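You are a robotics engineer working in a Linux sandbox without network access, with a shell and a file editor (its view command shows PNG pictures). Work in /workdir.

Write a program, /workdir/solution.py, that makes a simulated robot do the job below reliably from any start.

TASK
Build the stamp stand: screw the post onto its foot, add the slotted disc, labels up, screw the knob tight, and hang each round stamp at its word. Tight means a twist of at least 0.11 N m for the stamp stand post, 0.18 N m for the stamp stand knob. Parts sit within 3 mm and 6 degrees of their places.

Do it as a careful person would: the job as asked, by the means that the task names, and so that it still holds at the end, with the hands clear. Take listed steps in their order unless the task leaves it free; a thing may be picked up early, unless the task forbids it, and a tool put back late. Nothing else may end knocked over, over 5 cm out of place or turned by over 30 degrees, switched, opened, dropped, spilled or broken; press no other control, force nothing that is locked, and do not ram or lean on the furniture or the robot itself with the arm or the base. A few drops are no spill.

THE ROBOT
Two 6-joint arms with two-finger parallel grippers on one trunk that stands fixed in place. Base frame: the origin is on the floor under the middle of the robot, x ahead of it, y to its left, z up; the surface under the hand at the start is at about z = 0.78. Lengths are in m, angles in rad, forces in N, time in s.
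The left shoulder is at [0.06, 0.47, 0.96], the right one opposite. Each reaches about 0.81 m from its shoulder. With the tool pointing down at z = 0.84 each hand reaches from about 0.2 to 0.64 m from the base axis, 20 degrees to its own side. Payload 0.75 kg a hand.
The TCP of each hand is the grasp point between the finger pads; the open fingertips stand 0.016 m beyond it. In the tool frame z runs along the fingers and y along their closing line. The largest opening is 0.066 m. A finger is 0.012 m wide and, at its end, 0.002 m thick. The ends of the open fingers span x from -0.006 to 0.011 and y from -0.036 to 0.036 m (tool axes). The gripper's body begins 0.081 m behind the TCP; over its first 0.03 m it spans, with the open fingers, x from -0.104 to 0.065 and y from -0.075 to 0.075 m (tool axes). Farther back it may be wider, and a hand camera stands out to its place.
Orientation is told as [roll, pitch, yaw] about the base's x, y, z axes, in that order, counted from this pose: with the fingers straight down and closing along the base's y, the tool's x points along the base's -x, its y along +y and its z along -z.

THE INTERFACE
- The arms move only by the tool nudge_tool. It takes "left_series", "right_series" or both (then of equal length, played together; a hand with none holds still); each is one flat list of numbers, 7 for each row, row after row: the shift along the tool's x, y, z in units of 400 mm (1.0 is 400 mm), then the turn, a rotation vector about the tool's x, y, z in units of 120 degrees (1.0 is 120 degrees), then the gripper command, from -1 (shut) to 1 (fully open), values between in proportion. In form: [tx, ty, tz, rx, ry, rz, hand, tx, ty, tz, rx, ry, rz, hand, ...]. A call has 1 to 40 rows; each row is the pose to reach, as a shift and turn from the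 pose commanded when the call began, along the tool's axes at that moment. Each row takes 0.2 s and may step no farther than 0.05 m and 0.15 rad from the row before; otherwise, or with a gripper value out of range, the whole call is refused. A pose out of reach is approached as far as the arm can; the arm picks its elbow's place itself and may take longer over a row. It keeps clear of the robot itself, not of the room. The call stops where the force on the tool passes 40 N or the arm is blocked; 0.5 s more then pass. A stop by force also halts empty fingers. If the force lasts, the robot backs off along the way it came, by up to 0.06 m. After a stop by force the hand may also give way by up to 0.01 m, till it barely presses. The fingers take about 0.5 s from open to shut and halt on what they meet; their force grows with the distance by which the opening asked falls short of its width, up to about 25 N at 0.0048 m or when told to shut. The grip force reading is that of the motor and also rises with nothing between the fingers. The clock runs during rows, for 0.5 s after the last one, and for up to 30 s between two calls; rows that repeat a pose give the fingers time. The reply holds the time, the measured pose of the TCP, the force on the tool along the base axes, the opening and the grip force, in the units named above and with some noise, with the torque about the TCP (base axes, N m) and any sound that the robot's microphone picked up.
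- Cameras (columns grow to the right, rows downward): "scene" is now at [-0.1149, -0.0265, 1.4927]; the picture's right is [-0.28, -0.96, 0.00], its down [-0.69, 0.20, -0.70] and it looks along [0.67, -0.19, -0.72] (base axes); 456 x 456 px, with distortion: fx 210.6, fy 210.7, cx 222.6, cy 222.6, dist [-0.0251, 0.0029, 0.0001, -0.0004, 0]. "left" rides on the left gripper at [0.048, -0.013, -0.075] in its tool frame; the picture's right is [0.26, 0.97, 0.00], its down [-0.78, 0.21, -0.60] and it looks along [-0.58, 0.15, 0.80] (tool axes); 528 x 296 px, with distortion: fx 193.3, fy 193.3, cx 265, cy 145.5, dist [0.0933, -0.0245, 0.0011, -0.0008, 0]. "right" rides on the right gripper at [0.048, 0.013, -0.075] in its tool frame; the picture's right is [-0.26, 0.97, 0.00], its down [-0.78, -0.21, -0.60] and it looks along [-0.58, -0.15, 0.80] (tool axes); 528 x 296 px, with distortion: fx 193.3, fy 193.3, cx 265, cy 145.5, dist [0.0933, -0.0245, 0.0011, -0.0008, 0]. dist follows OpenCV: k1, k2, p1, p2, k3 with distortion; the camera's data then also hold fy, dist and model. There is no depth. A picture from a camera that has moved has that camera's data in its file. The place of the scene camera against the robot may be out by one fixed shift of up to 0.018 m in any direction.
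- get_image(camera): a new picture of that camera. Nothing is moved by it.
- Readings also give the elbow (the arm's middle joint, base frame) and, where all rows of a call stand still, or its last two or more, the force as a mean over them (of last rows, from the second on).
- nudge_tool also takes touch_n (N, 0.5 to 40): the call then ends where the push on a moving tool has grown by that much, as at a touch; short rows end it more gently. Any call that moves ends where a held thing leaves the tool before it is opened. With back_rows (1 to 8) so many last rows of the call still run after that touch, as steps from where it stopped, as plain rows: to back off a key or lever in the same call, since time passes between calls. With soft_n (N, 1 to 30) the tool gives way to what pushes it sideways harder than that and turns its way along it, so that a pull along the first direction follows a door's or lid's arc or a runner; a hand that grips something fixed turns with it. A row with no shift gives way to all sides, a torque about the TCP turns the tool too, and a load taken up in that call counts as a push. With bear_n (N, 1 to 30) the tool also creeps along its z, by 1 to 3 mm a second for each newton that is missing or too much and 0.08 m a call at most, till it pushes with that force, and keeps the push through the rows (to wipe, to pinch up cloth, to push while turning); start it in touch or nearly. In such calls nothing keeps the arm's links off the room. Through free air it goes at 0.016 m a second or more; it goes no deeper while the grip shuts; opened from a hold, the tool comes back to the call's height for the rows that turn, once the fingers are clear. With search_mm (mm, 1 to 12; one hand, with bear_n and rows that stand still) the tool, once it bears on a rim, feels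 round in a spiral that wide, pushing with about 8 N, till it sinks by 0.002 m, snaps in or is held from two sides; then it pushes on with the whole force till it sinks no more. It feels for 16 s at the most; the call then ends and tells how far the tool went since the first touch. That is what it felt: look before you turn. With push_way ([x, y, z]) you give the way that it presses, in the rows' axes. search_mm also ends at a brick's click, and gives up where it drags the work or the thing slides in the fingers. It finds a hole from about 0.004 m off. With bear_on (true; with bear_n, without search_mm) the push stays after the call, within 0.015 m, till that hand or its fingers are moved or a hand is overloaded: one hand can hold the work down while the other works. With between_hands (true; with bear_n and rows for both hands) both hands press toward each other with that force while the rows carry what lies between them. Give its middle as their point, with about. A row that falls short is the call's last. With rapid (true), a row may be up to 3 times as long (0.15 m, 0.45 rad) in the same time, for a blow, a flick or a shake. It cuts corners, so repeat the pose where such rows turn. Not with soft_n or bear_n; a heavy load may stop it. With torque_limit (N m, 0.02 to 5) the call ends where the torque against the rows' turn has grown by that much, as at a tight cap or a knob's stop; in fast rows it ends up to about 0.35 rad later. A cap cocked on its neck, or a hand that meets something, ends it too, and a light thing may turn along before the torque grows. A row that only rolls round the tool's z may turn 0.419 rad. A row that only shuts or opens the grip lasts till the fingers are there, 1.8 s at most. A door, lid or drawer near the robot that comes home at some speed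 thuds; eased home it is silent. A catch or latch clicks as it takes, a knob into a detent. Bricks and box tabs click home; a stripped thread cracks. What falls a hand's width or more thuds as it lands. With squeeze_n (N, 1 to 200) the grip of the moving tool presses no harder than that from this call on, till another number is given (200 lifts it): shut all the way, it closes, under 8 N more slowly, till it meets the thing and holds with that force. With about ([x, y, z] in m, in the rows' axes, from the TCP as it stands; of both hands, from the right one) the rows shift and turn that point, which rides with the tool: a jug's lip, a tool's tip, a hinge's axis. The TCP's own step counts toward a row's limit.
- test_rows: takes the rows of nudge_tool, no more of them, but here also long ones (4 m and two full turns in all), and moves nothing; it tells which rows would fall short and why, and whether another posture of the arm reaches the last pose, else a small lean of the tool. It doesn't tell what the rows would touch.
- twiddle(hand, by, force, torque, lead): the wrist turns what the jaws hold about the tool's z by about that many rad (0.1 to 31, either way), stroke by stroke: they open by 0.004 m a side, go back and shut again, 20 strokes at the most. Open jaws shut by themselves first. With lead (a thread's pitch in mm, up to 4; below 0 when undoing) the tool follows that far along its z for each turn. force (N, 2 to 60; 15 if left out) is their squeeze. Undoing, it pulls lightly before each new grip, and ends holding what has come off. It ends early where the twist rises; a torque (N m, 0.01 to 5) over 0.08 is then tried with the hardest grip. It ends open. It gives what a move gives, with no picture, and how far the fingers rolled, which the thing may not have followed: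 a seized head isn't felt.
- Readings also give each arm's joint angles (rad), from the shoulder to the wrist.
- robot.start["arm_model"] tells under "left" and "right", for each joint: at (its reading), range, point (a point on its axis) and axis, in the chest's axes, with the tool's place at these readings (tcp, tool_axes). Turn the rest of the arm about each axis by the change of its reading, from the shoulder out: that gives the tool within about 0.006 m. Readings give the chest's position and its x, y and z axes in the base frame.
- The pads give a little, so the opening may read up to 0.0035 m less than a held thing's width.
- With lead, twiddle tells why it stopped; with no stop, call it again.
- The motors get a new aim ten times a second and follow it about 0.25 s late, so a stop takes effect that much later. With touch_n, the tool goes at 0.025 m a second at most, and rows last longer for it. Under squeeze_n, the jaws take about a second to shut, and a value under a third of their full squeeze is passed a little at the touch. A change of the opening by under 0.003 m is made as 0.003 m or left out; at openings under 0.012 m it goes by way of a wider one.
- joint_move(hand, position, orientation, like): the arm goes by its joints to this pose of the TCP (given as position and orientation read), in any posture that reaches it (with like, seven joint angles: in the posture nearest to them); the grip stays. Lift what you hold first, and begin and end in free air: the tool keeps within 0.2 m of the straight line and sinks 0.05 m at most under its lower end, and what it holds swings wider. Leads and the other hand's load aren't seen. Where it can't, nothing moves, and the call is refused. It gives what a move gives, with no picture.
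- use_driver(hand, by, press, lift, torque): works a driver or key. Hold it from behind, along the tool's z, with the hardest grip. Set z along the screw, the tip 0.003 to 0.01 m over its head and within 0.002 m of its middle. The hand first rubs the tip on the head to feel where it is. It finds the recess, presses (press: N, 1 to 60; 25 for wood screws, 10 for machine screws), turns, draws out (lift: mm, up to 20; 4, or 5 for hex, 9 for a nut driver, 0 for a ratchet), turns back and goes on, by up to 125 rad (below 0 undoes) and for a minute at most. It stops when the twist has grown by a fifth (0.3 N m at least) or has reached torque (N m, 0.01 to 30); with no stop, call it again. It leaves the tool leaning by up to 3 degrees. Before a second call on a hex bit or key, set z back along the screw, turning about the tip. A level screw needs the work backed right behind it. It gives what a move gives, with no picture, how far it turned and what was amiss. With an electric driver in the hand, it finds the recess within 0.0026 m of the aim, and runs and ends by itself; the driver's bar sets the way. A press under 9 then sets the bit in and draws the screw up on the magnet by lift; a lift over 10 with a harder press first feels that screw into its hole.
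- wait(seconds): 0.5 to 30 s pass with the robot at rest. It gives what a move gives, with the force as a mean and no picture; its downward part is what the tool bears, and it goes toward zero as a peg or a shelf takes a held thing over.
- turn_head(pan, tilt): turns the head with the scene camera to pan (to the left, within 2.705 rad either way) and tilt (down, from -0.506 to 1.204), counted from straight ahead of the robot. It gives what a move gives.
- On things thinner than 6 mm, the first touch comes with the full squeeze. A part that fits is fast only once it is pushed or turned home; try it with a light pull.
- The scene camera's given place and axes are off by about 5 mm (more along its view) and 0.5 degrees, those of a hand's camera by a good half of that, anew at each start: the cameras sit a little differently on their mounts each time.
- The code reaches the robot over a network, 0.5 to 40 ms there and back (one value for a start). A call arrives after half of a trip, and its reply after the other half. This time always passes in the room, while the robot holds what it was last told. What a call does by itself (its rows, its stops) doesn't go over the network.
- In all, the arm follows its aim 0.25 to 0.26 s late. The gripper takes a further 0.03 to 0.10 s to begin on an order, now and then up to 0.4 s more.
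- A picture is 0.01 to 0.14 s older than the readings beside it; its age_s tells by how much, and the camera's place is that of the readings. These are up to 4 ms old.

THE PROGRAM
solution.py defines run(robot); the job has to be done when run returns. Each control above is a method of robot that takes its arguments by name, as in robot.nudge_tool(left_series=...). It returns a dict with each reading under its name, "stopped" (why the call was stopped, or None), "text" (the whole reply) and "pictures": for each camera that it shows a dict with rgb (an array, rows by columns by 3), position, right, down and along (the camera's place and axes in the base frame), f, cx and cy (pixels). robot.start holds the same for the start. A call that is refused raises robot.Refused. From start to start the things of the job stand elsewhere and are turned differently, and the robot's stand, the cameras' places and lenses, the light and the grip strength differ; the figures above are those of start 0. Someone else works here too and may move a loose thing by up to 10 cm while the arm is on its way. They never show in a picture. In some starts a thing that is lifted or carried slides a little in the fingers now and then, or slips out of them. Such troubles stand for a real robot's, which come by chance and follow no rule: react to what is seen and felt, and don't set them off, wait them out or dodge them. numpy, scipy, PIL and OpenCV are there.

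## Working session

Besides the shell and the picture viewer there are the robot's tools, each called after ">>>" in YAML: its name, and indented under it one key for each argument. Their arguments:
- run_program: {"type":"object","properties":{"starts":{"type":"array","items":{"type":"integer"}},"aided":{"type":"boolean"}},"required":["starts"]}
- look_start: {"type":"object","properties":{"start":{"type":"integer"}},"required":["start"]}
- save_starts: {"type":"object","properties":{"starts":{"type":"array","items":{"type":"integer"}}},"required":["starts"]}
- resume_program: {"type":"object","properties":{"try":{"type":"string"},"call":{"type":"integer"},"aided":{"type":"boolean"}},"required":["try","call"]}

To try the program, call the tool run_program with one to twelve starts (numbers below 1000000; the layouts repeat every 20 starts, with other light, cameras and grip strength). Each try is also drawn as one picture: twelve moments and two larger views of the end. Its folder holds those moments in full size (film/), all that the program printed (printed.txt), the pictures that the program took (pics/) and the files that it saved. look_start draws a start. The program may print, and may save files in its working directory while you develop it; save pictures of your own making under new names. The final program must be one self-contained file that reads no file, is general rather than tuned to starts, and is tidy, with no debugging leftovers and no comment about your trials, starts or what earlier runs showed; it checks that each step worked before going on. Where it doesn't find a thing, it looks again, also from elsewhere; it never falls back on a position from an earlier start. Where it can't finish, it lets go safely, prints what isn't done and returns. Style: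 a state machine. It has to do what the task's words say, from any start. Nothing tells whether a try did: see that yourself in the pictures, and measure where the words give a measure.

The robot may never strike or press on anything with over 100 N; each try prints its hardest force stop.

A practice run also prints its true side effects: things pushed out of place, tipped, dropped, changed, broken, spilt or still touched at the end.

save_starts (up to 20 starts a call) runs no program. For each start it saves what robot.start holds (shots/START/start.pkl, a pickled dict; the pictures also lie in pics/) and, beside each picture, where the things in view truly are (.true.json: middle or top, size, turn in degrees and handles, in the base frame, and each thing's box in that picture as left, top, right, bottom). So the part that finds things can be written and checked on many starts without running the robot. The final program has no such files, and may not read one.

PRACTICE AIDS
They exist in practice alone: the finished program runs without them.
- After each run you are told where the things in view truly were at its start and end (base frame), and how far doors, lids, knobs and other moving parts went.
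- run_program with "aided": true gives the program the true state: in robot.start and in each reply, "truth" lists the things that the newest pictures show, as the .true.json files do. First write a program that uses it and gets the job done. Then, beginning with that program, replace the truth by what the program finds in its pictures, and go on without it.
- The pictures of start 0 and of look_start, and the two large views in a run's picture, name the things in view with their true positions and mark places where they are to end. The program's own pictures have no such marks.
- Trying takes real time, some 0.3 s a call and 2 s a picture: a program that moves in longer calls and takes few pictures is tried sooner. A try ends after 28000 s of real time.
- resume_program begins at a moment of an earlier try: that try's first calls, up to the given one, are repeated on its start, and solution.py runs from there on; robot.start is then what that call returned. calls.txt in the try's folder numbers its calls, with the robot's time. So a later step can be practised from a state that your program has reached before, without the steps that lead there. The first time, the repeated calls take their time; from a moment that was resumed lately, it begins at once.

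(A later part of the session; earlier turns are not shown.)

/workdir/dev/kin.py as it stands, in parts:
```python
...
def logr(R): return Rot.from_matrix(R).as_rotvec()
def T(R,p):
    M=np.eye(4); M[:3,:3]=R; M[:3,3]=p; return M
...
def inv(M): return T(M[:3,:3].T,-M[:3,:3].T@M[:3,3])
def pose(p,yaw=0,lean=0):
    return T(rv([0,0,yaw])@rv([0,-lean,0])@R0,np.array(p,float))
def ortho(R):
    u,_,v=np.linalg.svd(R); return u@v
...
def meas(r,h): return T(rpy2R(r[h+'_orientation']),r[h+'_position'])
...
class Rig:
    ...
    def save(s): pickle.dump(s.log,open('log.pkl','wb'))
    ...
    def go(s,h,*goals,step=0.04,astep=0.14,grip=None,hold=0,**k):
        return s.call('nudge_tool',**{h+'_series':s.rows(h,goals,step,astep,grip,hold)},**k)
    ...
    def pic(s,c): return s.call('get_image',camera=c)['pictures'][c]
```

View /workdir/v/a.png

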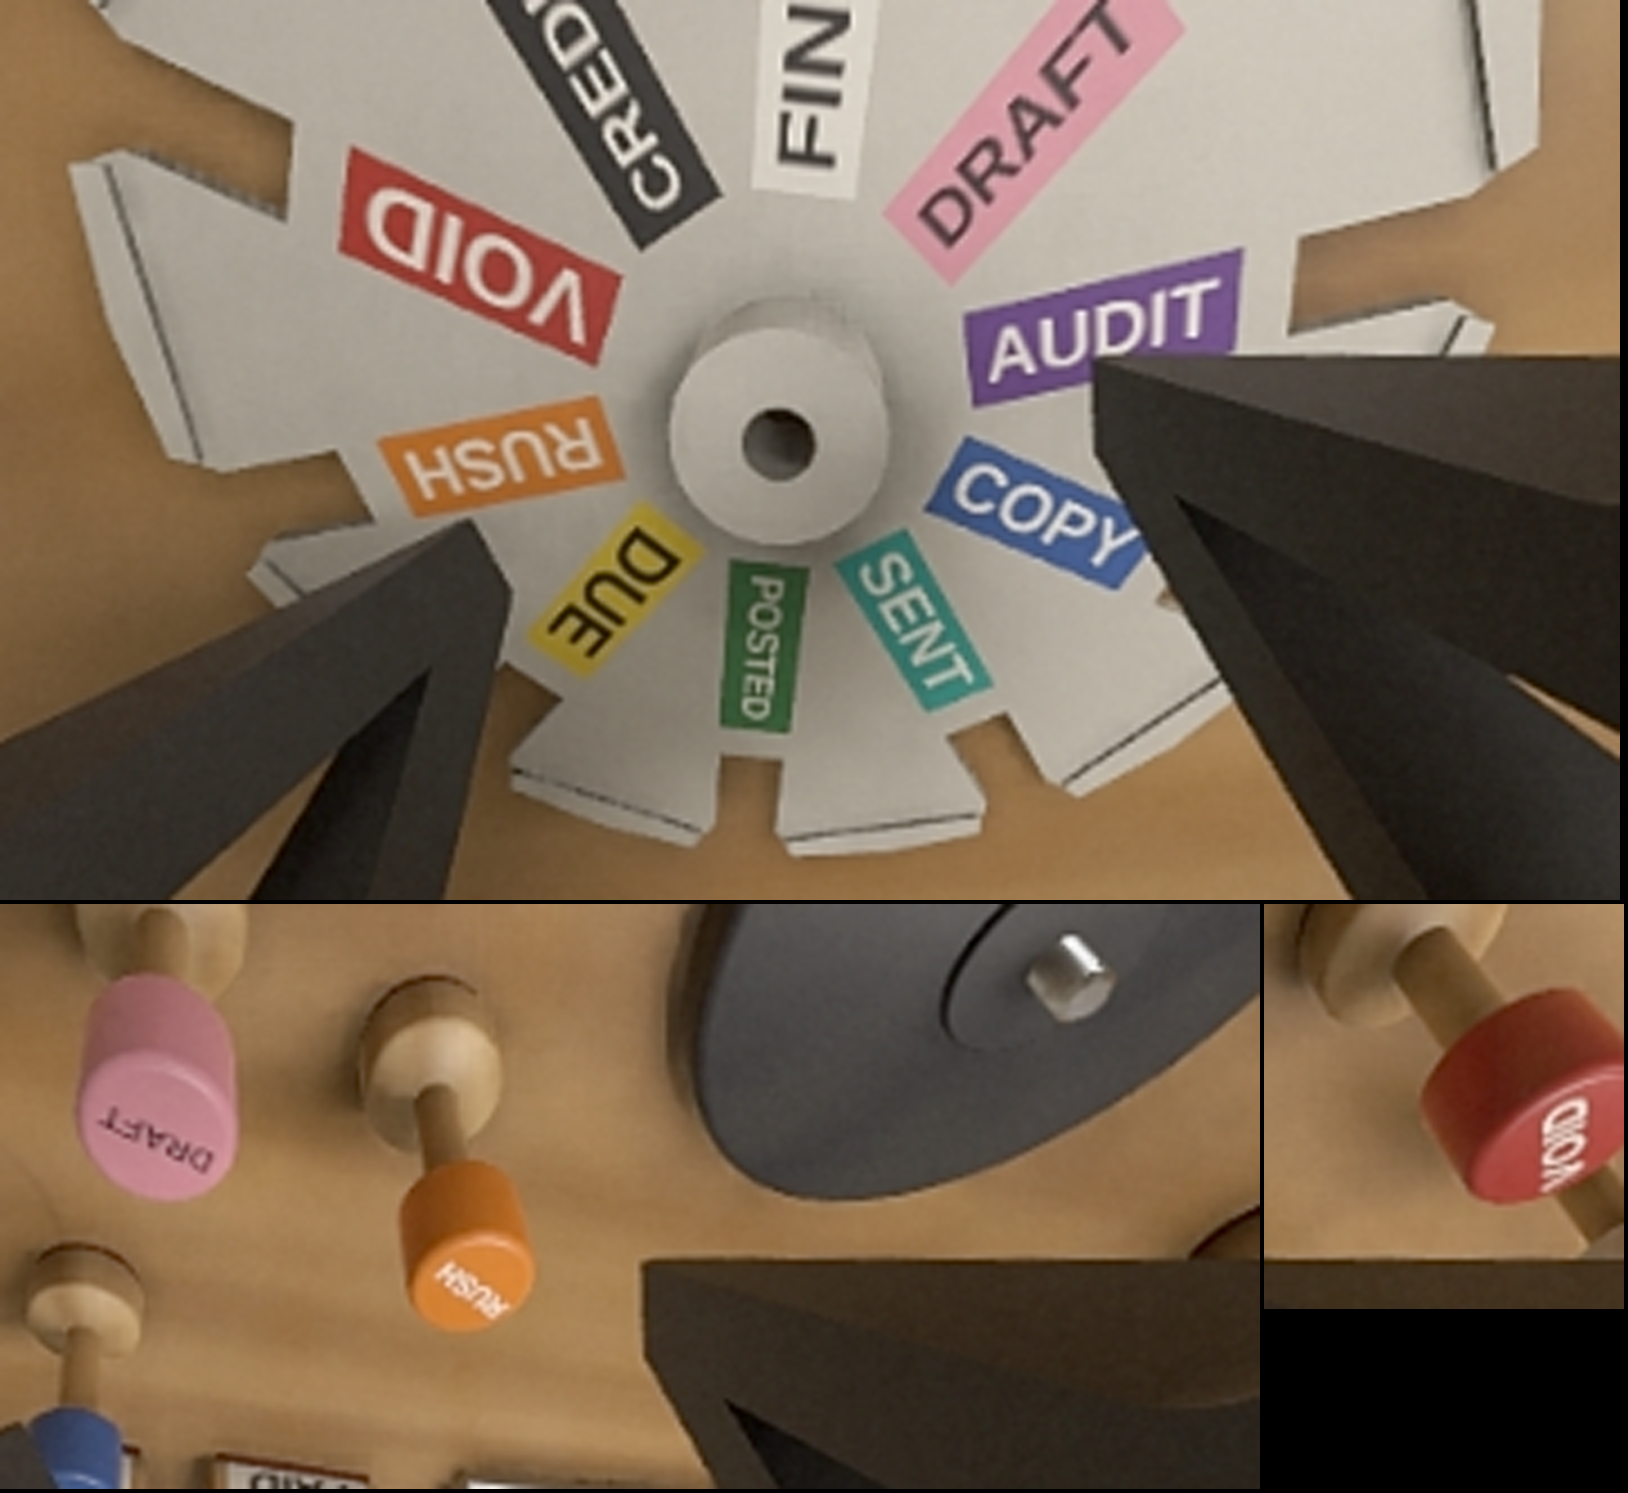

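```bash
cd /workdir; cat > dev/vis0.py <<'E'
import sys; sys.path.insert(0,'/workdir/dev')
from kin import *
import cv2
class View:
    def __init__(s,pic):
        s.rgb=pic['rgb'].astype(np.float32); s.h,s.w=s.rgb.shape[:2]
        s.f=np.array([pic['f'],pic.get('fy',pic['f'])]); s.c=np.array([pic['cx'],pic['cy']]); s.k=np.array(pic.get('dist',np.zeros(5)),float)
        s.C=T(ortho(np.array([pic['right'],pic['down'],pic['along']]).T),pic['position'])
    def pix(s,P):
        z=np.maximum(P[...,2],1e-3); x=P[...,0]/z; y=P[...,1]/z
        r2=np.minimum(x*x+y*y,3.5); k=s.k; g=1+r2*(k[0]+r2*(k[1]+r2*k[4]))
        return np.stack([x*g+2*k[2]*x*y+k[3]*(r2+2*x*x),y*g+k[2]*(r2+2*y*y)+2*k[3]*x*y],-1)*s.f+s.c
    def proj(s,P,C=None):
        C=s.C if C is None else C
        return s.pix((P-C[:3,3])@C[:3,:3])
    def ray(s,uv):
        uv=np.asarray(uv,float); d=(uv-s.c)/s.f; p=np.concatenate([d,np.ones(d.shape[:-1]+(1,))],-1)
        for _ in range(12): p[...,:2]+=0.8*(uv-s.pix(p))/s.f
        return p
    def hit(s,uv,z,C=None):
        C=s.C if C is None else C
        d=s.ray(uv)@C[:3,:3].T
        return C[:3,3]+d*((z-C[2,3])/d[...,2])[...,None]
    def at(s,uv,img=None):
        img=s.rgb if img is None else img
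        u=uv.reshape(-1,uv.shape[-2],2).astype(np.float32) if uv.ndim>2 else uv[None].astype(np.float32)
        o=cv2.remap(img,u[...,0],u[...,1],cv2.INTER_CUBIC,borderMode=cv2.BORDER_REPLICATE)
        return o.reshape(uv.shape[:-1]+img.shape[2:])
def load(run):
    L=pickle.load(open(f'/workdir/runs/{run}/log.pkl','rb')); out=[]; last=L[0][2]
    for i,(n,a,r,c) in enumerate(L):
        if 'left_position' in r: last=r
        for cam,p in r.get('pictures',{}).items(): out.append((i,cam,p,last))
    return L,out
E
cat > dev/t1.py <<'E'
from vis0 import *
L,P=load('004_start0')
P=[p for p in P if p[1]=='right']
for k,(i,cam,p,r) in enumerate(P):
    v=View(p); print(k,i,np.round((inv(meas(r,cam))@v.C)[:3,3],4),np.round(v.C[:3,3],3))
v=View(P[-7][2])
g=np.arange(-110,110,0.2)*1e-3
X,Y=np.meshgrid(g,g)
W=np.stack([0.351+X,-0.49-Y,0*X+0.784],-1)
im=v.at(v.proj(W)).clip(0,255).astype(np.uint8)[...,::-1].copy()
for a in range(0,1100,50): cv2.line(im,(a,0),(a,1100),(0,0,0),1);cv2.line(im,(0,a),(1100,a),(0,0,0),1)
cv2.imwrite('/workdir/v/a.png',im)
E
cd dev; python3 t1.py
```

```text
0 0 [ 0.0477  0.0138 -0.0745] [ 0.298 -0.316  1.118]
1 2 [ 0.0472  0.0135 -0.0747] [ 0.314 -0.414  1.069]
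2 10 [ 0.0476  0.0137 -0.0745] [ 0.309 -0.396  1.068]
3 15 [ 0.0472  0.0133 -0.0744] [ 0.313 -0.415  1.067]
4 20 [ 0.0472  0.0136 -0.0744] [ 0.318 -0.415  1.052]
5 25 [ 0.0477  0.0139 -0.0745] [ 0.314 -0.416  1.065]
6 30 [ 0.0473  0.0139 -0.0743] [ 0.298 -0.418  1.049]
7 35 [ 0.0476  0.0135 -0.0742] [ 0.31  -0.416  1.064]
8 40 [ 0.0478  0.0139 -0.0743] [ 0.31  -0.406  1.066]
9 45 [ 0.0472  0.0135 -0.0741] [ 0.311 -0.415  1.066]
10 50 [ 0.0473  0.0137 -0.0745] [ 0.303 -0.418  1.071]
11 55 [ 0.0477  0.0136 -0.0745] [ 0.311 -0.416  1.068]
12 60 [ 0.0475  0.0131 -0.0745] [ 0.312 -0.412  1.067]
13 65 [ 0.0472  0.0134 -0.0743] [ 0.312 -0.416  1.067]
14 67 [ 0.0476  0.0138 -0.0743] [ 0.312 -0.476  1.003]
15 69 [ 0.0468  0.0128 -0.0743] [ 0.323 -0.522  1.002]
16 71 [ 0.0488  0.0135 -0.0744] [ 0.354 -0.439  1.002]
17 73 [ 0.049   0.0129 -0.0745] [ 0.398 -0.457  1.001]
18 75 [ 0.0482  0.0139 -0.0744] [ 0.298 -0.439  0.937]
19 77 [ 0.0476  0.0139 -0.0741] [ 0.289 -0.475  0.914]
20 79 [ 0.0475  0.0135 -0.0746] [ 0.309 -0.476  0.902]
21 81 [ 0.0475  0.0138 -0.0743] [ 0.311 -0.388  1.013]
22 83 [ 0.0476  0.0134 -0.0737] [ 0.276 -0.325  0.966]
23 85 [ 0.0469  0.0127 -0.0748] [ 0.307 -0.197  0.999]
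24 87 [ 0.0474  0.0129 -0.0743] [ 0.287 -0.216  0.962]
25 89 [ 0.0473  0.0131 -0.0739] [ 0.286 -0.149  0.987]
26 91 [ 0.0474  0.0136 -0.0746] [ 0.281 -0.088  1.018]
27 93 [ 0.0488  0.014  -0.0744] [ 0.285 -0.099  1.009]
```

View /workdir/v/a.png

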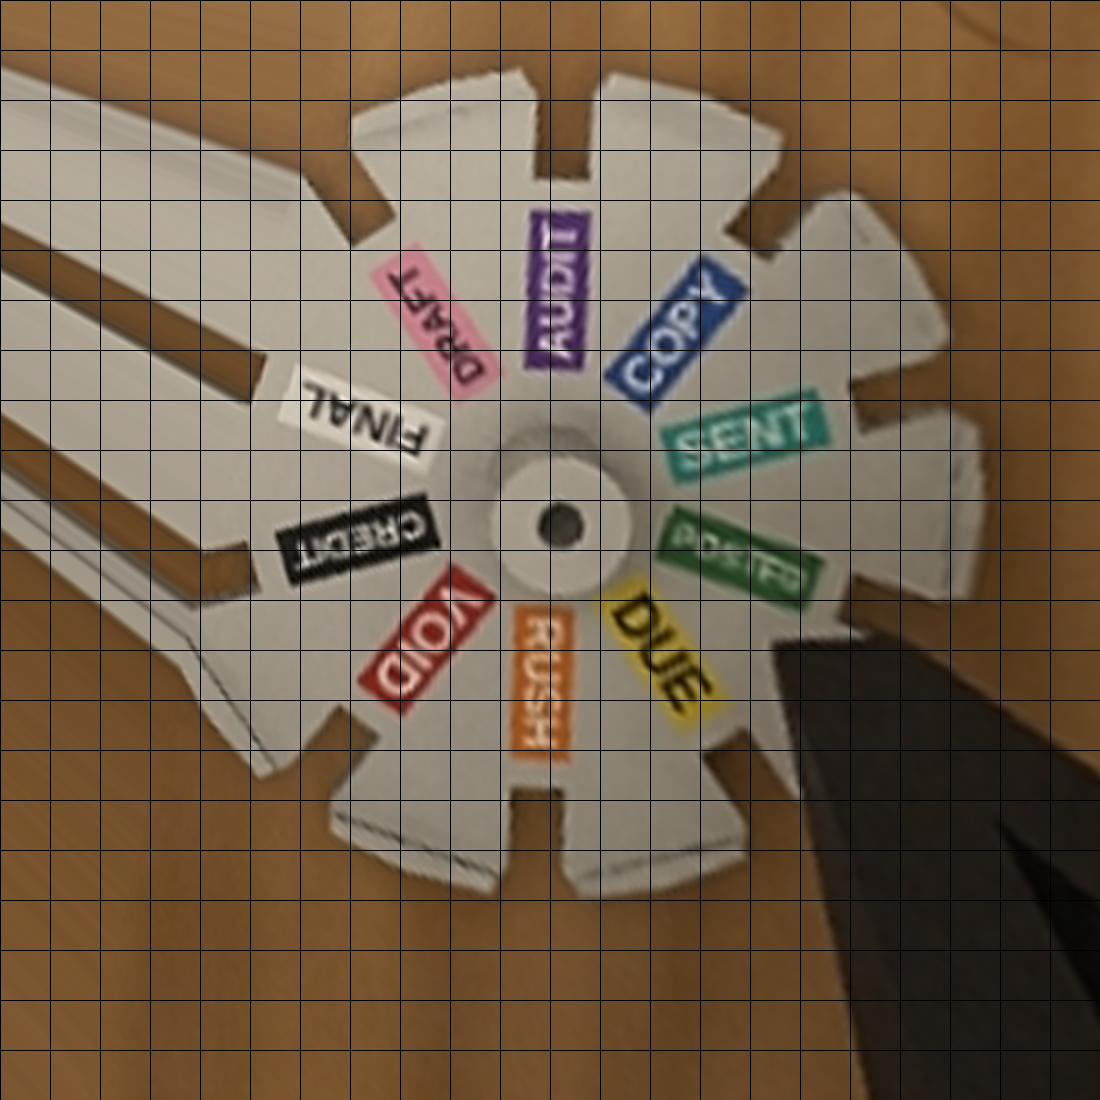

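```bash
cd /workdir; cat > dev/fit0.py <<'E'
from vis0 import *
def step(x): return T(rv(x[3:]),x[:3])
def seg(a,b,n):
    a=np.array(a,float);b=np.array(b,float); t=((np.arange(n)+.5)/n)[:,None]
    return a+(b-a)*t, np.tile((b-a)/np.linalg.norm(b-a),(n,1))
def circle(r,z,ang):
    c,s=np.cos(ang),np.sin(ang)
    return np.stack([r*c,r*s,0*c+z],1),np.stack([-s,c,0*c],1)
def seen_past(P,eye,r,z0,z1):
    "True where the sight line from eye to P misses the cylinder r, z0..z1"
    d=eye-P; dz=np.where(np.abs(d[:,2])<1e-9,1e-9,d[:,2])
    a=(z0-P[:,2])/dz; b=(z1-P[:,2])/dz
    lo=np.clip(np.minimum(a,b),0,1); hi=np.clip(np.maximum(a,b),0,1)
    t=np.clip(-(P[:,:2]*d[:,:2]).sum(1)/(d[:,:2]**2).sum(1),lo,hi)
    return (hi<=lo)|(np.linalg.norm(P[:,:2]+t[:,None]*d[:,:2],axis=1)>r)
G=dict(t=4.,ra=24.5,rb=56.,hw=6.,s0=62.,sw=5.3,hub=12.,hubz=20.,hole=4.2,rim=84.,lipz=5.5)
def disc_edges(eye,G=G):
    g={k:v*1e-3 for k,v in G.items()}; t=g['t']; P=[];D=[];K=[]
    def add(pd,k,R=np.eye(3)): P.append(pd[0]@R.T);D.append(pd[1]@R.T);K.extend([k]*len(pd[0]))
    for i in range(10):
        R=rv([0,0,i*np.pi/5]); e=R.T@eye; ra,rb,hw,s0,sw=g['ra'],g['rb'],g['hw'],g['s0'],g['sw']
        add(seg([ra+.002,-hw,t],[rb-.002,-hw,t],5),0,R); add(seg([rb-.002,hw,t],[ra+.002,hw,t],5),0,R)
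        add(seg([rb,-hw+.002,t],[rb,hw-.002,t],2),0,R); add(seg([ra,hw-.002,t],[ra,-hw+.002,t],2),0,R)
        if e[0]<s0: add(seg([s0,-sw+.002,t],[s0,sw-.002,t],2),1,R)
        if e[1]>sw: add(seg([s0+.002,sw,t],[.077,sw,t],4),1,R)
        if e[1]<-sw: add(seg([.077,-sw,t],[s0+.002,-sw,t],4),1,R)
        a=np.pi/10+np.array([-.15,-.07,.07,.15]); pd=circle(g['rim'],g['lipz'],a)
        if e[:2]@[np.cos(np.pi/10),np.sin(np.pi/10)]<0.07: add(pd,2,R)
    P=np.vstack(P);D=np.vstack(D);K=np.array(K)
    ok=seen_past(P,eye,0.014,0,0.021)
    a=np.arange(24)*np.pi/12
    h=circle(g['hub'],g['hubz'],a); o=circle(g['hole'],g['hubz'],a[::2])
    return np.vstack([P,h[0],o[0]]),np.vstack([D,h[1],o[1]]),np.r_[K,[3]*24,[4]*12],np.r_[ok,[True]*36]
def peaks(v,uv,n,k):
    s=np.arange(-k-1.5,k+1.51,0.5); t=np.stack([-n[:,1],n[:,0]],1)
    pr=sum(v.at((uv+o*t)[:,None]+s[None,:,None]*n[:,None]) for o in(-0.8,0,0.8))/3
    g=np.linalg.norm(pr[:,2:]-pr[:,:-2],axis=2); s=s[1:-1]
    a,b,c=g[:,:-2],g[:,1:-1],g[:,2:]
    ok=(b>=a)&(b>c)&(b>6)
    off=s[1:-1]+0.5*np.clip(0.5*(a-c)/np.minimum(a-2*b+c,-1e-6),-1,1)
    return off,np.where(ok,b,0)
def match(v,O,model,k,mask=None):
    "O object in camera"
    eye=inv(O)[:3,3]; P,D,K,ok=model(eye)
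    Pc=P@O[:3,:3].T+O[:3,3]; uv=v.pix(Pc); t=v.pix(Pc+1e-4*D@O[:3,:3].T)-uv; t/=np.linalg.norm(t,axis=1)[:,None]+1e-12
    n=np.stack([t[:,1],-t[:,0]],1)
    ok=ok&(Pc[:,2]>0.02)&(uv[:,0]>3)&(uv[:,0]<v.w-4)&(uv[:,1]>3)&(uv[:,1]<v.h-4)
    if mask is not None: ok[ok]=~mask[uv[ok,1].round().astype(int),uv[ok,0].round().astype(int)]
    idx=np.nonzero(ok)[0]
    if len(idx)<5: return idx[:0],uv[:0],n[:0],P[:0],np.zeros(0)
    off,g=peaks(v,uv[idx],n[idx],k)
    sc=np.sqrt(g)*np.exp(-0.5*(off/(0.6*k))**2); j=sc.argmax(1); r=np.arange(len(idx)); good=sc[r,j]>0
    idx=idx[good]; return idx,uv[idx]+off[r,j][good][:,None]*n[idx],n[idx],P[idx],g[r,j][good]
def resid(v,O,P,m,n): return ((v.pix(P@O[:3,:3].T+O[:3,3])-m)*n).sum(1)
def fit(v,O,model,sig,ks=(10,7,5,3,2,1.5),mask=None):
    O0=O.copy(); x=np.zeros(6); sig=np.array(sig)
    for k in ks:
        idx,m,n,P,g=match(v,O0@step(x),model,k,mask)
        if len(idx)<8: return None
        for it in range(4):
            r=resid(v,O0@step(x),P,m,n)
            Jm=np.stack([(resid(v,O0@step(x+1e-5*e),P,m,n)-r)/1e-5 for e in np.eye(6)],1)
            c=max(0.3,k/3/(1+it*0.5)); w=1/(1+(r/c)**2)/c**2
            H=Jm.T@(Jm*w[:,None])+np.diag(1/sig**2)
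            x-=np.linalg.solve(H,Jm.T@(w*r)+x/sig**2)
    return dict(O=O0@step(x),H=H,idx=idx,m=m,n=n,r=r,P=P)
def finger_mask(v,opening,side):
    return cv2.dilate(cv2.morphologyEx((v.rgb.max(2)<62).astype(np.uint8),cv2.MORPH_OPEN,np.ones((13,13))),np.ones((7,7)))>0
def draw(v,items,sc=3):
    im=cv2.resize(v.rgb.astype(np.uint8)[...,::-1],None,fx=sc,fy=sc,interpolation=cv2.INTER_CUBIC)
    for O,model in items:
        P,D,K,ok=model(inv(O)[:3,3]); uv=v.pix(P[ok]@O[:3,:3].T+O[:3,3])
        for u in uv: cv2.circle(im,tuple(np.round(((u+.5)*sc-.5)*16).astype(int)),20,(0,255,0),-1,cv2.LINE_AA,4)
    return im
def find_disc(v,c0,z=0.784,span=0.16):
    g=np.arange(-span,span,0.002); X,Y=np.meshgrid(g,g)
    uv=v.proj(np.stack([c0[0]+X,c0[1]+Y,0*X+z],-1)); im=v.at(uv)+1
    ok=(uv[...,0]>0)&(uv[...,0]<v.w)&(uv[...,1]>0)&(uv[...,1]<v.h)&(im.max(2)>60)
    grey=np.clip((0.42-(im.max(2)-im.min(2))/im.max(2))*8,-1,1)*ok
    k=np.arange(-50,51)*0.002; kx,ky=np.meshgrid(k,k); r=np.hypot(kx,ky); a=np.arctan2(ky,kx)
    A=cv2.filter2D(grey,-1,((r<0.08)*1.-((r>0.088)&(r<0.1))*1.).astype(np.float32),borderType=0)
    ring=((r>0.026)&(r<0.08))
    B=cv2.filter2D(grey,-1,(ring*np.cos(10*a)).astype(np.float32),borderType=0)+1j*cv2.filter2D(grey,-1,(ring*np.sin(10*a)).astype(np.float32),borderType=0)
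    S=A+2*np.abs(B); i,j=np.unravel_index(S.argmax(),S.shape)
    return T(rv([0,0,np.angle(-B[i,j])/10]),[c0[0]+g[j],c0[1]+g[i],z-0.004])
E
cat > dev/t2.py <<'E'
from fit0 import *
from scipy.optimize import least_squares
np.set_printoptions(precision=1,suppress=True,linewidth=200)
obs=[]
for run in ['004_start0','004_start20']:
    L,P=load(run); P=[p for p in P if p[1]=='right'][:22]
    for k,(i,cam,p,r) in enumerate(P):
        v=View(p); W=find_disc(v,[0.351,-0.49]); mk=finger_mask(v,0,0)
        f=fit(v,inv(v.C)@W,disc_edges,[.01,.01,.01,.1,.1,.1],ks=(5,4,3,3,2,2,1.5),mask=mk)
        W2=v.C@f['O']
        print(k,len(f['r']),'%.2f'%np.median(np.abs(f['r'])),(W2[:3,3]-[.351,-.49,.78])*1000,np.degrees(logr(W2[:3,:3])))
        if np.median(np.abs(f['r']))<0.35: obs.append((v,f,mk))
        if k in(14,20): cv2.imwrite(f'/workdir/v/f{k}{run[-2:]}.png',draw(v,[(f['O'],disc_edges)])[:600,300:1400])
keys=[k for k in G if k not in('rim','hubz')]
obs=[o for o in obs if o[1]['O'][2,3]<0.21]
for rep in range(2):
    eyes=[inv(f['O'])[:3,3] for v,f,_ in obs]
    def fun(x):
        g=dict(G); g.update(zip(keys,x[:len(keys)])); out=[]
        for j,(v,f,_) in enumerate(obs):
            P=disc_edges(eyes[j],g)[0][f['idx']]
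            out.append(resid(v,f['O']@step(x[len(keys)+6*j:][:6]*1e-3),P,f['m'],f['n']))
        return np.concatenate(out)
    for j,(v,f,mk) in enumerate(obs): f['idx'],f['m'],f['n'],_,_=match(v,f['O'],disc_edges,2.5,mk)
    s=least_squares(fun,np.r_[[G[k] for k in keys],np.zeros(6*len(obs))],loss='cauchy',f_scale=0.3,max_nfev=8)
    G.update(zip(keys,s.x))
    for j,(v,f,_) in enumerate(obs): f['O']=f['O']@step(s.x[len(keys)+6*j:][:6]*1e-3)
    print(len(obs),{k:round(float(v),2) for k,v in G.items()},np.median(np.abs(s.fun)))
E
cd dev; time python3 t2.py; cd ..; python3 -c "
import cv2,numpy as np
cv2.imwrite('v/a.png',np.vstack([cv2.imread(f'v/f{k}.png') for k in ['20t0','1420']]))"
```

```text
0 254 0.12 [ 0.6 22.1 -5.5] [ 2.9 -2.4 16.9]
1 236 0.12 [ 3.9 13.6  0.3] [ 2.3 -2.8 16.6]
2 226 0.10 [ 2.6 14.3 -1.2] [ 2.4 -2.7 16.6]
3 234 0.10 [ 3.8 13.3  0. ] [ 2.3 -2.9 16.6]
4 244 0.10 [ 3.  12.7 -0. ] [ 2.4 -2.8 16.4]
5 238 0.12 [ 3.6 13.4  0.3] [ 2.3 -2.9 16.6]
6 247 0.10 [ 2.7 12.5  0.7] [ 2.2 -2.9 16.4]
7 242 0.12 [ 3.6 13.   0.3] [ 2.3 -2.8 16.5]
8 244 0.12 [ 3.5 13.1  0.3] [ 2.3 -2.8 16.3]
9 238 0.10 [ 3.8 13.3  0.2] [ 2.2 -2.9 16.6]
10 259 0.12 [ 3.3 13.4  0.5] [ 2.2 -2.9 16.5]
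11 240 0.11 [ 3.7 13.5  0.3] [ 2.3 -2.9 16.6]
12 239 0.12 [ 3.7 13.7  0.4] [ 2.4 -2.8 16.6]
13 236 0.11 [ 3.9 13.4  0.2] [ 2.3 -2.7 16.6]
14 221 0.12 [3.6 7.3 3.4] [ 1.6 -3.2 16.2]
15 231 0.12 [5.6 2.3 3.1] [ 1.4 -3.3 16.2]
16 220 0.13 [ 7.7 11.9  3.4] [ 1.8 -3.5 16.2]
17 218 0.10 [13.1 10.3  3.4] [ 1.6 -3.8 16.2]
18 86 0.16 [-5.2 15.3  2. ] [ 3.  -2.4 17.2]
19 170 0.46 [-1.   1.1  3.8] [ 3.5 -2.4 16. ]
20 196 0.12 [-1.6  2.6  3.8] [ 1.2 -3.2 15.6]
21 240 0.13 [ 0.1 12.4 -0.5] [ 2.4 -2.8 16.2]
0 190 0.13 [16.2 14.5 -7.1] [ 1.7 -3.8 16.9]
1 243 0.12 [11.7 12.4 -5. ] [ 2.1 -3.5 16.6]
2 236 0.13 [11.2 14.9 -4.9] [ 2.3 -3.4 16.7]
3 244 0.14 [12.6 11.6 -4. ] [ 1.9 -3.6 16.5]
4 251 0.12 [10.5 11.8 -5.9] [ 2.1 -3.3 16.4]
5 244 0.11 [12.5 12.4 -3.5] [ 2.1 -3.6 16.5]
6 251 0.12 [10.  11.4 -4.6] [ 2.  -3.4 16.4]
7 250 0.12 [15.1 12.9 -2.5] [ 2.1 -3.8 16.5]
8 250 0.10 [11.9 13.3 -4. ] [ 2.2 -3.5 16.2]
9 244 0.12 [12.5 11.5 -4. ] [ 1.9 -3.5 16.5]
10 254 0.11 [11.1 12.4 -4.1] [ 2.  -3.4 16.5]
11 249 0.11 [13.3 12.7 -3.6] [ 2.2 -3.5 16.5]
12 249 0.12 [12.4 12.7 -3.9] [ 2.  -3.5 16.4]
13 244 0.13 [12.7 12.6 -4.2] [ 2.1 -3.5 16.6]
14 231 0.15 [12.3  5.1 -1.1] [ 1.3 -3.8 16.1]
15 242 0.16 [10.2  6.7 -1. ] [ 1.6 -3.7 16.1]
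16 229 0.13 [11.1  1.9 -0.8] [ 1.1 -3.6 16.1]
17 233 0.15 [ 8.4  1.5 -0.7] [ 1.1 -3.3 16.1]
18 104 0.14 [2.7 8.8 1.6] [ 2.8 -2.5 17. ]
19 194 0.16 [ 6.8 -0.8  3. ] [ 0.9 -3.5 15.4]
20 214 0.19 [ 5.6  0.6 -0.5] [ 1.  -3.6 15.5]
21 247 0.14 [ 8.3 10.  -4.4] [ 2.1 -3.4 16.1]Traceback (most recent call last):
  File "/workdir/dev/t2.py", line 25, in <module>
    s=least_squares(fun,np.r_[[G[k] for k in keys],np.zeros(6*len(obs))],loss='cauchy',f_scale=0.3,max_nfev=8)
    return func(*args, **kwargs)
    result = trf(vector_fun.fun, vector_fun.jac, x0, f0, J0, lb, ub, ftol, xtol,
                 gtol, max_nfev, x_scale, loss_function, tr_solver,
                 tr_options.copy(), verbose, callback=callback_wrapped)
    return trf_no_bounds(
        fun, jac, x0, f0, J0, ftol, xtol, gtol, max_nfev, x_scale,
        loss_function, tr_solver, tr_options, verbose, callback=callback)
    f_new = fun(x_new)
    self._update_fun()
    ~~~~~~~~~~~~~~~~^^
    self.f = self.fun_wrapped(xp_copy(self.x))
             ~~~~~~~~~~~~~~~~^^^^^^^^^^^^^^^^^
    return np.atleast_1d(self.fun(x))
                         ~~~~~~~~^^^
    return self.f(x, *self.args, **self.kwargs)
           ~~~~~~^^^^^^^^^^^^^^^^^^^^^^^^^^^^^^
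  File "/workdir/dev/t2.py", line 21, in fun
    P=disc_edges(eyes[j],g)[0][f['idx']]
      ~~~~~~~~~~~~~~~~~~~~~~~~^^^^^^^^^^
IndexError: index 268 is out of bounds for axis 0 with size 268

real	0m3.900s
user	0m3.872s
sys	0m0.251s
```

View /workdir/v/a.png

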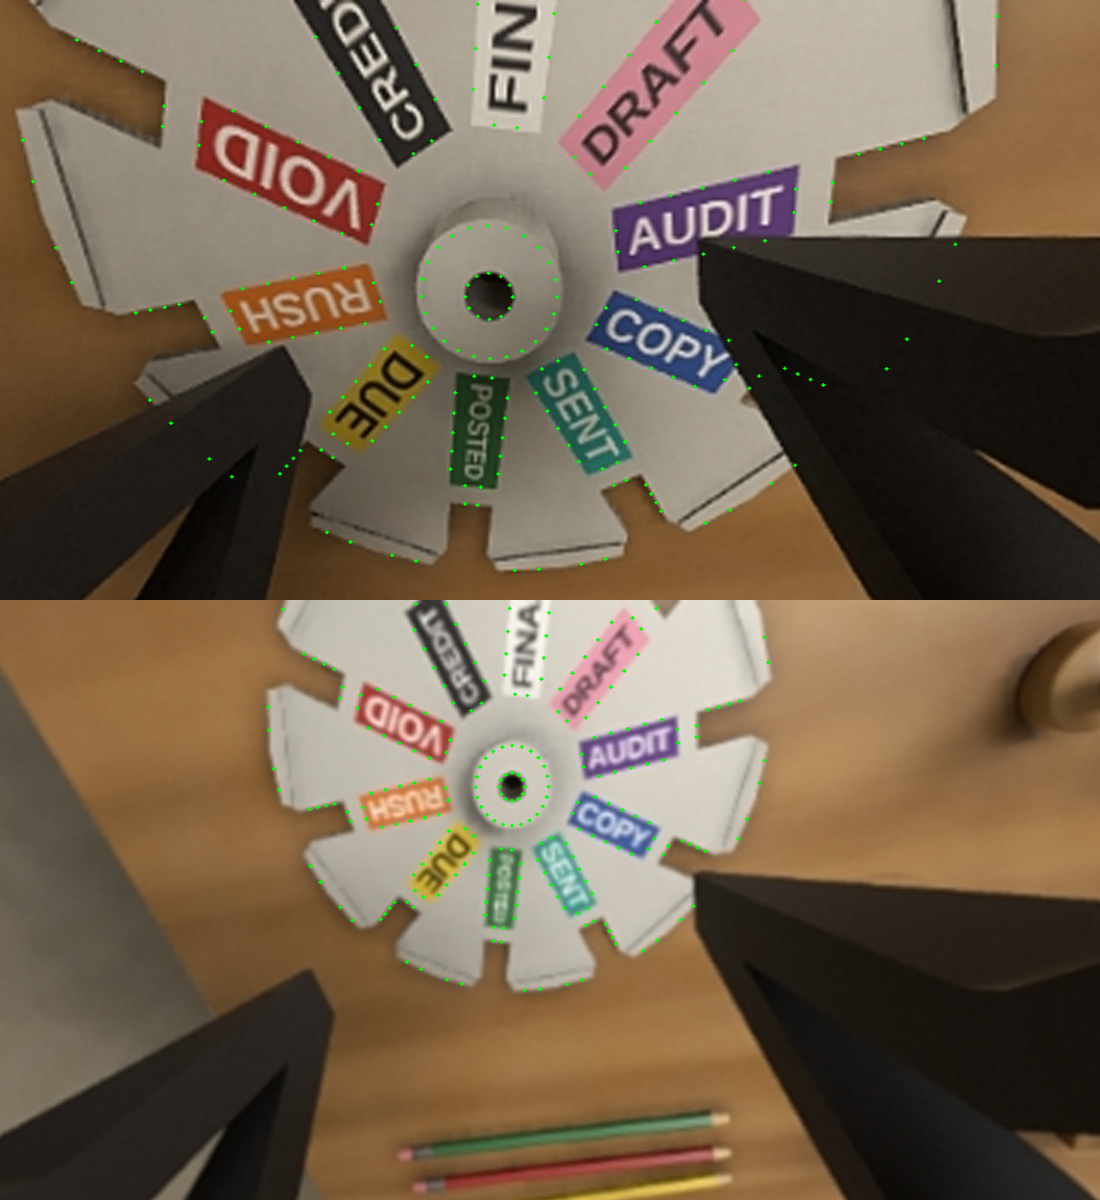

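```bash
cd /workdir/dev; sed -i 's/if e\[0\]<s0:/if e[0]<0.061:/; s/if e\[1\]>sw:/if e[1]>0.0053:/; s/if e\[1\]<-sw:/if e[1]<-0.0053:/; s/hub=12\./hub=13./' fit0.py; time python3 t2.py | tail -2
cd /workdir; cat > solution.py <<'E'
import sys; sys.path.insert(0,'/workdir/dev')
from kin import *
def run(robot):
    g=Rig(robot)
    try:
        th={t['name']:np.array(t['centre']) for t in robot.start['truth']}
        d=th['slotted disc']; f=th['stamp stand foot']; p=th['stamp stand post']; kn=th['stamp stand knob']
        h='left'
        def head(h,p): return np.arctan2(p[1]-(0.47 if h=='left' else -0.47),p[0]-0.06)
        g.go(h,pose([0.33,0.2,1.02],-0.6),hold=1); g.pic(h)
        g.pic('scene')
        h='right'
        a=head(h,d)
        for dp,yaw,lean in [([0,0,.2],0,0),([0,0,.13],0,-0.3),([0,0,.13],1.3,-0.3),([0,0,.13],2.5,-0.3),([0,0,.13],1.3,0),([0,0,.13],-1.3,0),([0,0,.13],-2.5,0),([0.06,0,.10],0,0.4),([0.1,0,.13],0,0.2),([-0.08,0,.13],0,-0.3),([0.,0.1,.16],1.,0.3),([0.,-0.1,.16],-1.,0.3),([0.0,0.,.07],0,0)]:
            g.go(h,pose(d+dp,a+yaw,lean),hold=1); g.pic(h)
        for gr in [0.5,0.,-0.3,-0.6,-1,1]:
            g.go(h,g.cmd[h],grip=gr,hold=2); g.pic(h)
        g.go(h,pose(d+[0,0,0.17],a))
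        a=head(h,f)
        for dp,yaw,lean in [([0,0,.17],-1.8,0),([0,0,.13],-1.8,0),([0,0,.13],0,0),([0,0,.13],1.5,0),([0,0,.13],0,-0.3),([0.04,0.04,.12],0,0.4),([0,0,.07],0,0),([0,0,.16],0,0)]:
            g.go(h,pose(f+dp,a+yaw,lean),hold=1); g.pic(h)
        for q,lean in [([0.33,-0.05,0.93],0.1),([0.38,0.0,0.93],0.4),([0.42,0.04,0.95],0.6)]:
            g.go(h,pose(q,head(h,q),lean),hold=1); g.pic(h)
        g.go(h,pose([0.35,-0.35,1.0],0.3))
        h='left'
        for q,dp,yaw,lean in [(kn,[0,0,.18],0,0),(kn,[0,0,.18],1.5,0),(kn,[0,0,.18],-1.5,0),(p,[0,0,.13],0,0),(p,[0,0,.1],0,0.3),(p,[0,0,.085],0,0.),(p,[0,0,.13],0,0),(np.array([0.35,0,0.95]),0,0,0.1),(np.array([0.37,-0.06,0.95]),0,0,0.4)]:
            g.go(h,pose(q+dp,head(h,q)+yaw,lean),hold=1); g.pic(h)
        for gr in [0.5,0.,-0.3,-0.6,-1,1]:
            g.go(h,g.cmd[h],grip=gr,hold=2); g.pic(h)
    finally: g.save()
E
```

```text
10 {'t': 4.19, 'ra': 24.17, 'rb': 56.11, 'hw': 5.95, 's0': 62.05, 'sw': 5.56, 'hub': 13.01, 'hubz': 20.0, 'hole': 4.25, 'rim': 84.0, 'lipz': 5.61} 0.07091297039143661
10 {'t': 4.2, 'ra': 24.17, 'rb': 56.11, 'hw': 5.94, 's0': 62.06, 'sw': 5.56, 'hub': 13.0, 'hubz': 20.0, 'hole': 4.25, 'rim': 84.0, 'lipz': 5.6} 0.06607745865508738
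real	0m12.692s
user	0m13.737s
sys	0m0.148s
```

>>> run_program:
  starts: [0,4,6,15]
  aided: true

```text
start 0: the program ran to its end; ended at 97 s after 95 calls; force stops 0; side effects: none; picture: runs/005_start0/film.png
truly, at the start (base frame, m): stamp stand foot middle [0.334, -0.17, 0.797], turned 91.0 degrees; slotted disc middle [0.351, -0.49, 0.79], turned -37.0 degrees; void stamp middle [0.305, -0.077, 0.814], turned -112.0 degrees; rush stamp middle [0.382, -0.266, 0.814], turned -115.0 degrees; due stamp middle [0.387, 0.038, 0.814], turned -161.0 degrees; posted stamp middle [0.268, -0.319, 0.814], turned -77.0 degrees; sent stamp middle [0.383, -0.026, 0.814], turned -148.0 degrees; copy stamp middle [0.46, -0.331, 0.814], turned -96.0 degrees; audit stamp middle [0.268, 0.042, 0.814], turned -114.0 degrees; draft stamp middle [0.366, -0.321, 0.814], turned -105.0 degrees; final stamp middle [0.309, -0.013, 0.814], turned -56.0 degrees; credit stamp middle [0.328, 0.072, 0.814], turned 27.0 degrees; stamp stand post middle [0.356, 0.121, 0.838], turned -62.0 degrees; stamp stand knob middle [0.305, 0.129, 0.789], turned -114.0 degrees; rubber stamp middle [0.54, -0.34, 0.817], turned -90.0 degrees; rubber stamp middle [0.54, -0.26, 0.817], turned -94.0 degrees
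truly, at the end (base frame, m): stamp stand foot middle [0.334, -0.17, 0.797], turned 91.0 degrees; slotted disc middle [0.351, -0.49, 0.79], turned -37.0 degrees; void stamp middle [0.305, -0.077, 0.814], turned -112.0 degrees; rush stamp middle [0.382, -0.266, 0.814], turned -115.0 degrees; due stamp middle [0.387, 0.038, 0.814], turned -161.0 degrees; posted stamp middle [0.268, -0.319, 0.814], turned -77.0 degrees; sent stamp middle [0.383, -0.026, 0.814], turned -148.0 degrees; copy stamp middle [0.46, -0.331, 0.814], turned -96.0 degrees; audit stamp middle [0.268, 0.042, 0.814], turned -114.0 degrees; draft stamp middle [0.366, -0.321, 0.814], turned -105.0 degrees; final stamp middle [0.309, -0.013, 0.814], turned -56.0 degrees; credit stamp middle [0.328, 0.072, 0.814], turned 27.0 degrees; stamp stand post middle [0.356, 0.121, 0.838], turned -62.0 degrees; stamp stand knob middle [0.305, 0.129, 0.789], turned -114.0 degrees; seal embosser lever middle [0.609, 0.01, 0.899], turned to -0.0 degrees (shut 0.0, open 50.0); badge slot punch lever middle [0.619, -0.14, 0.893], turned to -0.0 degrees (shut 0.0, open 50.0)
truly, parts that move: badge slot punch lever turns from 0 (shut) to 50 (open) degrees: -0 at the start, -0 to -0 on the way, -0 at the end; seal embosser lever turns from 0 (shut) to 50 (open) degrees: -0 at the start, -0 to -0 on the way, -0 at the end

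start 4: the program ran to its end; ended at 96 s after 95 calls; force stops 0; side effects: none; picture: runs/005_start4/film.png
truly, at the start (base frame, m): stamp stand foot middle [0.437, -0.196, 0.797], turned -46.0 degrees; slotted disc middle [0.463, -0.513, 0.79], turned -167.0 degrees; void stamp middle [0.351, -0.047, 0.814], turned -110.0 degrees; rush stamp middle [0.462, -0.372, 0.814], turned -171.0 degrees; due stamp middle [0.551, 0.026, 0.814], turned -80.0 degrees; posted stamp middle [0.38, -0.33, 0.814], turned -89.0 degrees; sent stamp middle [0.492, -0.034, 0.814], turned -115.0 degrees; copy stamp middle [0.529, -0.345, 0.814], turned 78.0 degrees; audit stamp middle [0.37, 0.054, 0.814], turned -81.0 degrees; draft stamp middle [0.428, -0.326, 0.814], turned -89.0 degrees; final stamp middle [0.425, -0.032, 0.814], turned 94.0 degrees; credit stamp middle [0.427, 0.019, 0.814], turned -96.0 degrees; stamp stand post middle [0.518, 0.078, 0.838], turned -98.0 degrees; stamp stand knob middle [0.459, 0.101, 0.789], turned -104.0 degrees; rubber stamp middle [0.64, -0.34, 0.817], turned -90.0 degrees; blunt pencil middle [0.622, -0.503, 0.784], turned -92.0 degrees
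truly, at the end (base frame, m): stamp stand foot middle [0.437, -0.196, 0.797], turned -46.0 degrees; slotted disc middle [0.463, -0.513, 0.79], turned -167.0 degrees; void stamp middle [0.351, -0.047, 0.814], turned -110.0 degrees; rush stamp middle [0.462, -0.372, 0.814], turned -171.0 degrees; due stamp middle [0.551, 0.026, 0.814], turned -80.0 degrees; posted stamp middle [0.38, -0.33, 0.814], turned -89.0 degrees; sent stamp middle [0.492, -0.034, 0.814], turned -115.0 degrees; copy stamp middle [0.529, -0.345, 0.814], turned 78.0 degrees; audit stamp middle [0.37, 0.054, 0.814], turned -81.0 degrees; draft stamp middle [0.428, -0.326, 0.814], turned -89.0 degrees; final stamp middle [0.425, -0.032, 0.814], turned 94.0 degrees; credit stamp middle [0.427, 0.019, 0.814], turned -96.0 degrees; stamp stand post middle [0.518, 0.078, 0.838], turned -98.0 degrees; stamp stand knob middle [0.459, 0.101, 0.789], turned -104.0 degrees; rubber stamp middle [0.64, -0.34, 0.817], turned -90.0 degrees; rubber stamp middle [0.64, -0.26, 0.817], turned -94.0 degrees
truly, parts that move: badge slot punch lever turns from 0 (shut) to 50 (open) degrees: -0 at the start, -0 to -0 on the way, -0 at the end; seal embosser lever turns from 0 (shut) to 50 (open) degrees: -0 at the start, -0 to -0 on the way, -0 at the end

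start 6: the program ran to its end; ended at 96 s after 95 calls; force stops 0; side effects: none; picture: runs/005_start6/film.png
truly, at the start (base frame, m): stamp stand foot middle [0.324, -0.165, 0.797], turned -92.0 degrees; slotted disc middle [0.397, -0.429, 0.79], turned 172.0 degrees; void stamp middle [0.355, -0.022, 0.814], turned -116.0 degrees; rush stamp middle [0.376, -0.273, 0.814], turned -132.0 degrees; due stamp middle [0.376, 0.081, 0.814], turned -109.0 degrees; posted stamp middle [0.243, -0.274, 0.814], turned -102.0 degrees; sent stamp middle [0.433, -0.05, 0.814], turned 109.0 degrees; copy stamp middle [0.461, -0.205, 0.814], turned -26.0 degrees; audit stamp middle [0.272, 0.084, 0.814], turned -114.0 degrees; draft stamp middle [0.308, -0.286, 0.814], turned -135.0 degrees; final stamp middle [0.297, -0.037, 0.814], turned -78.0 degrees; credit stamp middle [0.257, 0.026, 0.814], turned 47.0 degrees; stamp stand post middle [0.444, 0.13, 0.838], turned -127.0 degrees; stamp stand knob middle [0.342, 0.198, 0.789], turned -111.0 degrees; seal embosser lever middle [0.609, 0.01, 0.899], turned to -0.0 degrees (shut 0.0, open 50.0); rubber stamp middle [0.54, -0.34, 0.817], turned -90.0 degrees
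truly, at the end (base frame, m): stamp stand foot middle [0.274, -0.121, 0.797], turned -92.0 degrees; slotted disc middle [0.397, -0.429, 0.79], turned 172.0 degrees; void stamp middle [0.355, -0.022, 0.814], turned -116.0 degrees; rush stamp middle [0.376, -0.273, 0.814], turned -132.0 degrees; due stamp middle [0.376, 0.081, 0.814], turned -109.0 degrees; posted stamp middle [0.243, -0.274, 0.814], turned -102.0 degrees; sent stamp middle [0.433, -0.05, 0.814], turned 109.0 degrees; copy stamp middle [0.461, -0.205, 0.814], turned -26.0 degrees; audit stamp middle [0.272, 0.084, 0.814], turned -114.0 degrees; draft stamp middle [0.308, -0.286, 0.814], turned -135.0 degrees; final stamp middle [0.297, -0.037, 0.814], turned -78.0 degrees; credit stamp middle [0.257, 0.026, 0.814], turned 47.0 degrees; stamp stand post middle [0.444, 0.13, 0.838], turned -127.0 degrees; stamp stand knob middle [0.342, 0.198, 0.789], turned -111.0 degrees; seal embosser lever middle [0.609, 0.01, 0.899], turned to -0.0 degrees (shut 0.0, open 50.0); badge slot punch lever middle [0.619, -0.14, 0.893], turned to -0.0 degrees (shut 0.0, open 50.0)
truly, parts that move: seal embosser lever turns from 0 (shut) to 50 (open) degrees: -0 at the start, -0 to -0 on the way, -0 at the end; badge slot punch lever turns from 0 (shut) to 50 (open) degrees: -0 at the start, -0 to -0 on the way, -0 at the end

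start 15: the program ran to its end; ended at 95 s after 95 calls; force stops 0; side effects: none; picture: runs/005_start15/film.png
truly, at the start (base frame, m): stamp stand foot middle [0.323, -0.177, 0.797], turned -95.0 degrees; slotted disc middle [0.367, -0.459, 0.79], turned -39.0 degrees; void stamp middle [0.323, -0.067, 0.814], turned 109.0 degrees; rush stamp middle [0.459, -0.184, 0.814], turned -93.0 degrees; due stamp middle [0.39, -0.078, 0.814], turned 112.0 degrees; posted stamp middle [0.263, -0.306, 0.814], turned -142.0 degrees; sent stamp middle [0.334, -0.006, 0.814], turned -92.0 degrees; copy stamp middle [0.397, -0.305, 0.814], turned -53.0 degrees; audit stamp middle [0.271, 0.083, 0.814], turned -158.0 degrees; draft stamp middle [0.423, -0.246, 0.814], turned 161.0 degrees; final stamp middle [0.259, 0.007, 0.814], turned -73.0 degrees; credit stamp middle [0.343, 0.077, 0.814], turned -4.0 degrees; stamp stand post middle [0.385, 0.02, 0.838], turned -126.0 degrees; stamp stand knob middle [0.395, 0.21, 0.789], turned 58.0 degrees; seal embosser lever middle [0.609, 0.01, 0.899], turned to -0.0 degrees (shut 0.0, open 50.0); badge slot punch lever middle [0.619, -0.14, 0.893], turned to -0.0 degrees (shut 0.0, open 50.0)
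truly, at the end (base frame, m): stamp stand foot middle [0.374, -0.16, 0.797], turned -94.0 degrees; slotted disc middle [0.367, -0.459, 0.79], turned -39.0 degrees; void stamp middle [0.323, -0.067, 0.814], turned 109.0 degrees; rush stamp middle [0.459, -0.184, 0.814], turned -93.0 degrees; due stamp middle [0.39, -0.078, 0.814], turned 112.0 degrees; posted stamp middle [0.263, -0.306, 0.814], turned -142.0 degrees; sent stamp middle [0.334, -0.006, 0.814], turned -92.0 degrees; copy stamp middle [0.397, -0.305, 0.814], turned -53.0 degrees; audit stamp middle [0.271, 0.083, 0.814], turned -158.0 degrees; draft stamp middle [0.423, -0.246, 0.814], turned 161.0 degrees; final stamp middle [0.259, 0.007, 0.814], turned -73.0 degrees; credit stamp middle [0.343, 0.077, 0.814], turned -4.0 degrees; stamp stand post middle [0.385, 0.02, 0.838], turned -126.0 degrees; stamp stand knob middle [0.395, 0.21, 0.789], turned 58.0 degrees; seal embosser lever middle [0.609, 0.01, 0.899], turned to -0.0 degrees (shut 0.0, open 50.0); badge slot punch lever middle [0.619, -0.14, 0.893], turned to -0.0 degrees (shut 0.0, open 50.0)
truly, parts that move: seal embosser lever turns from 0 (shut) to 50 (open) degrees: -0 at the start, -0 to -0 on the way, -0 at the end; badge slot punch lever turns from 0 (shut) to 50 (open) degrees: -0 at the start, -0 to -0 on the way, -0 at the end
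```

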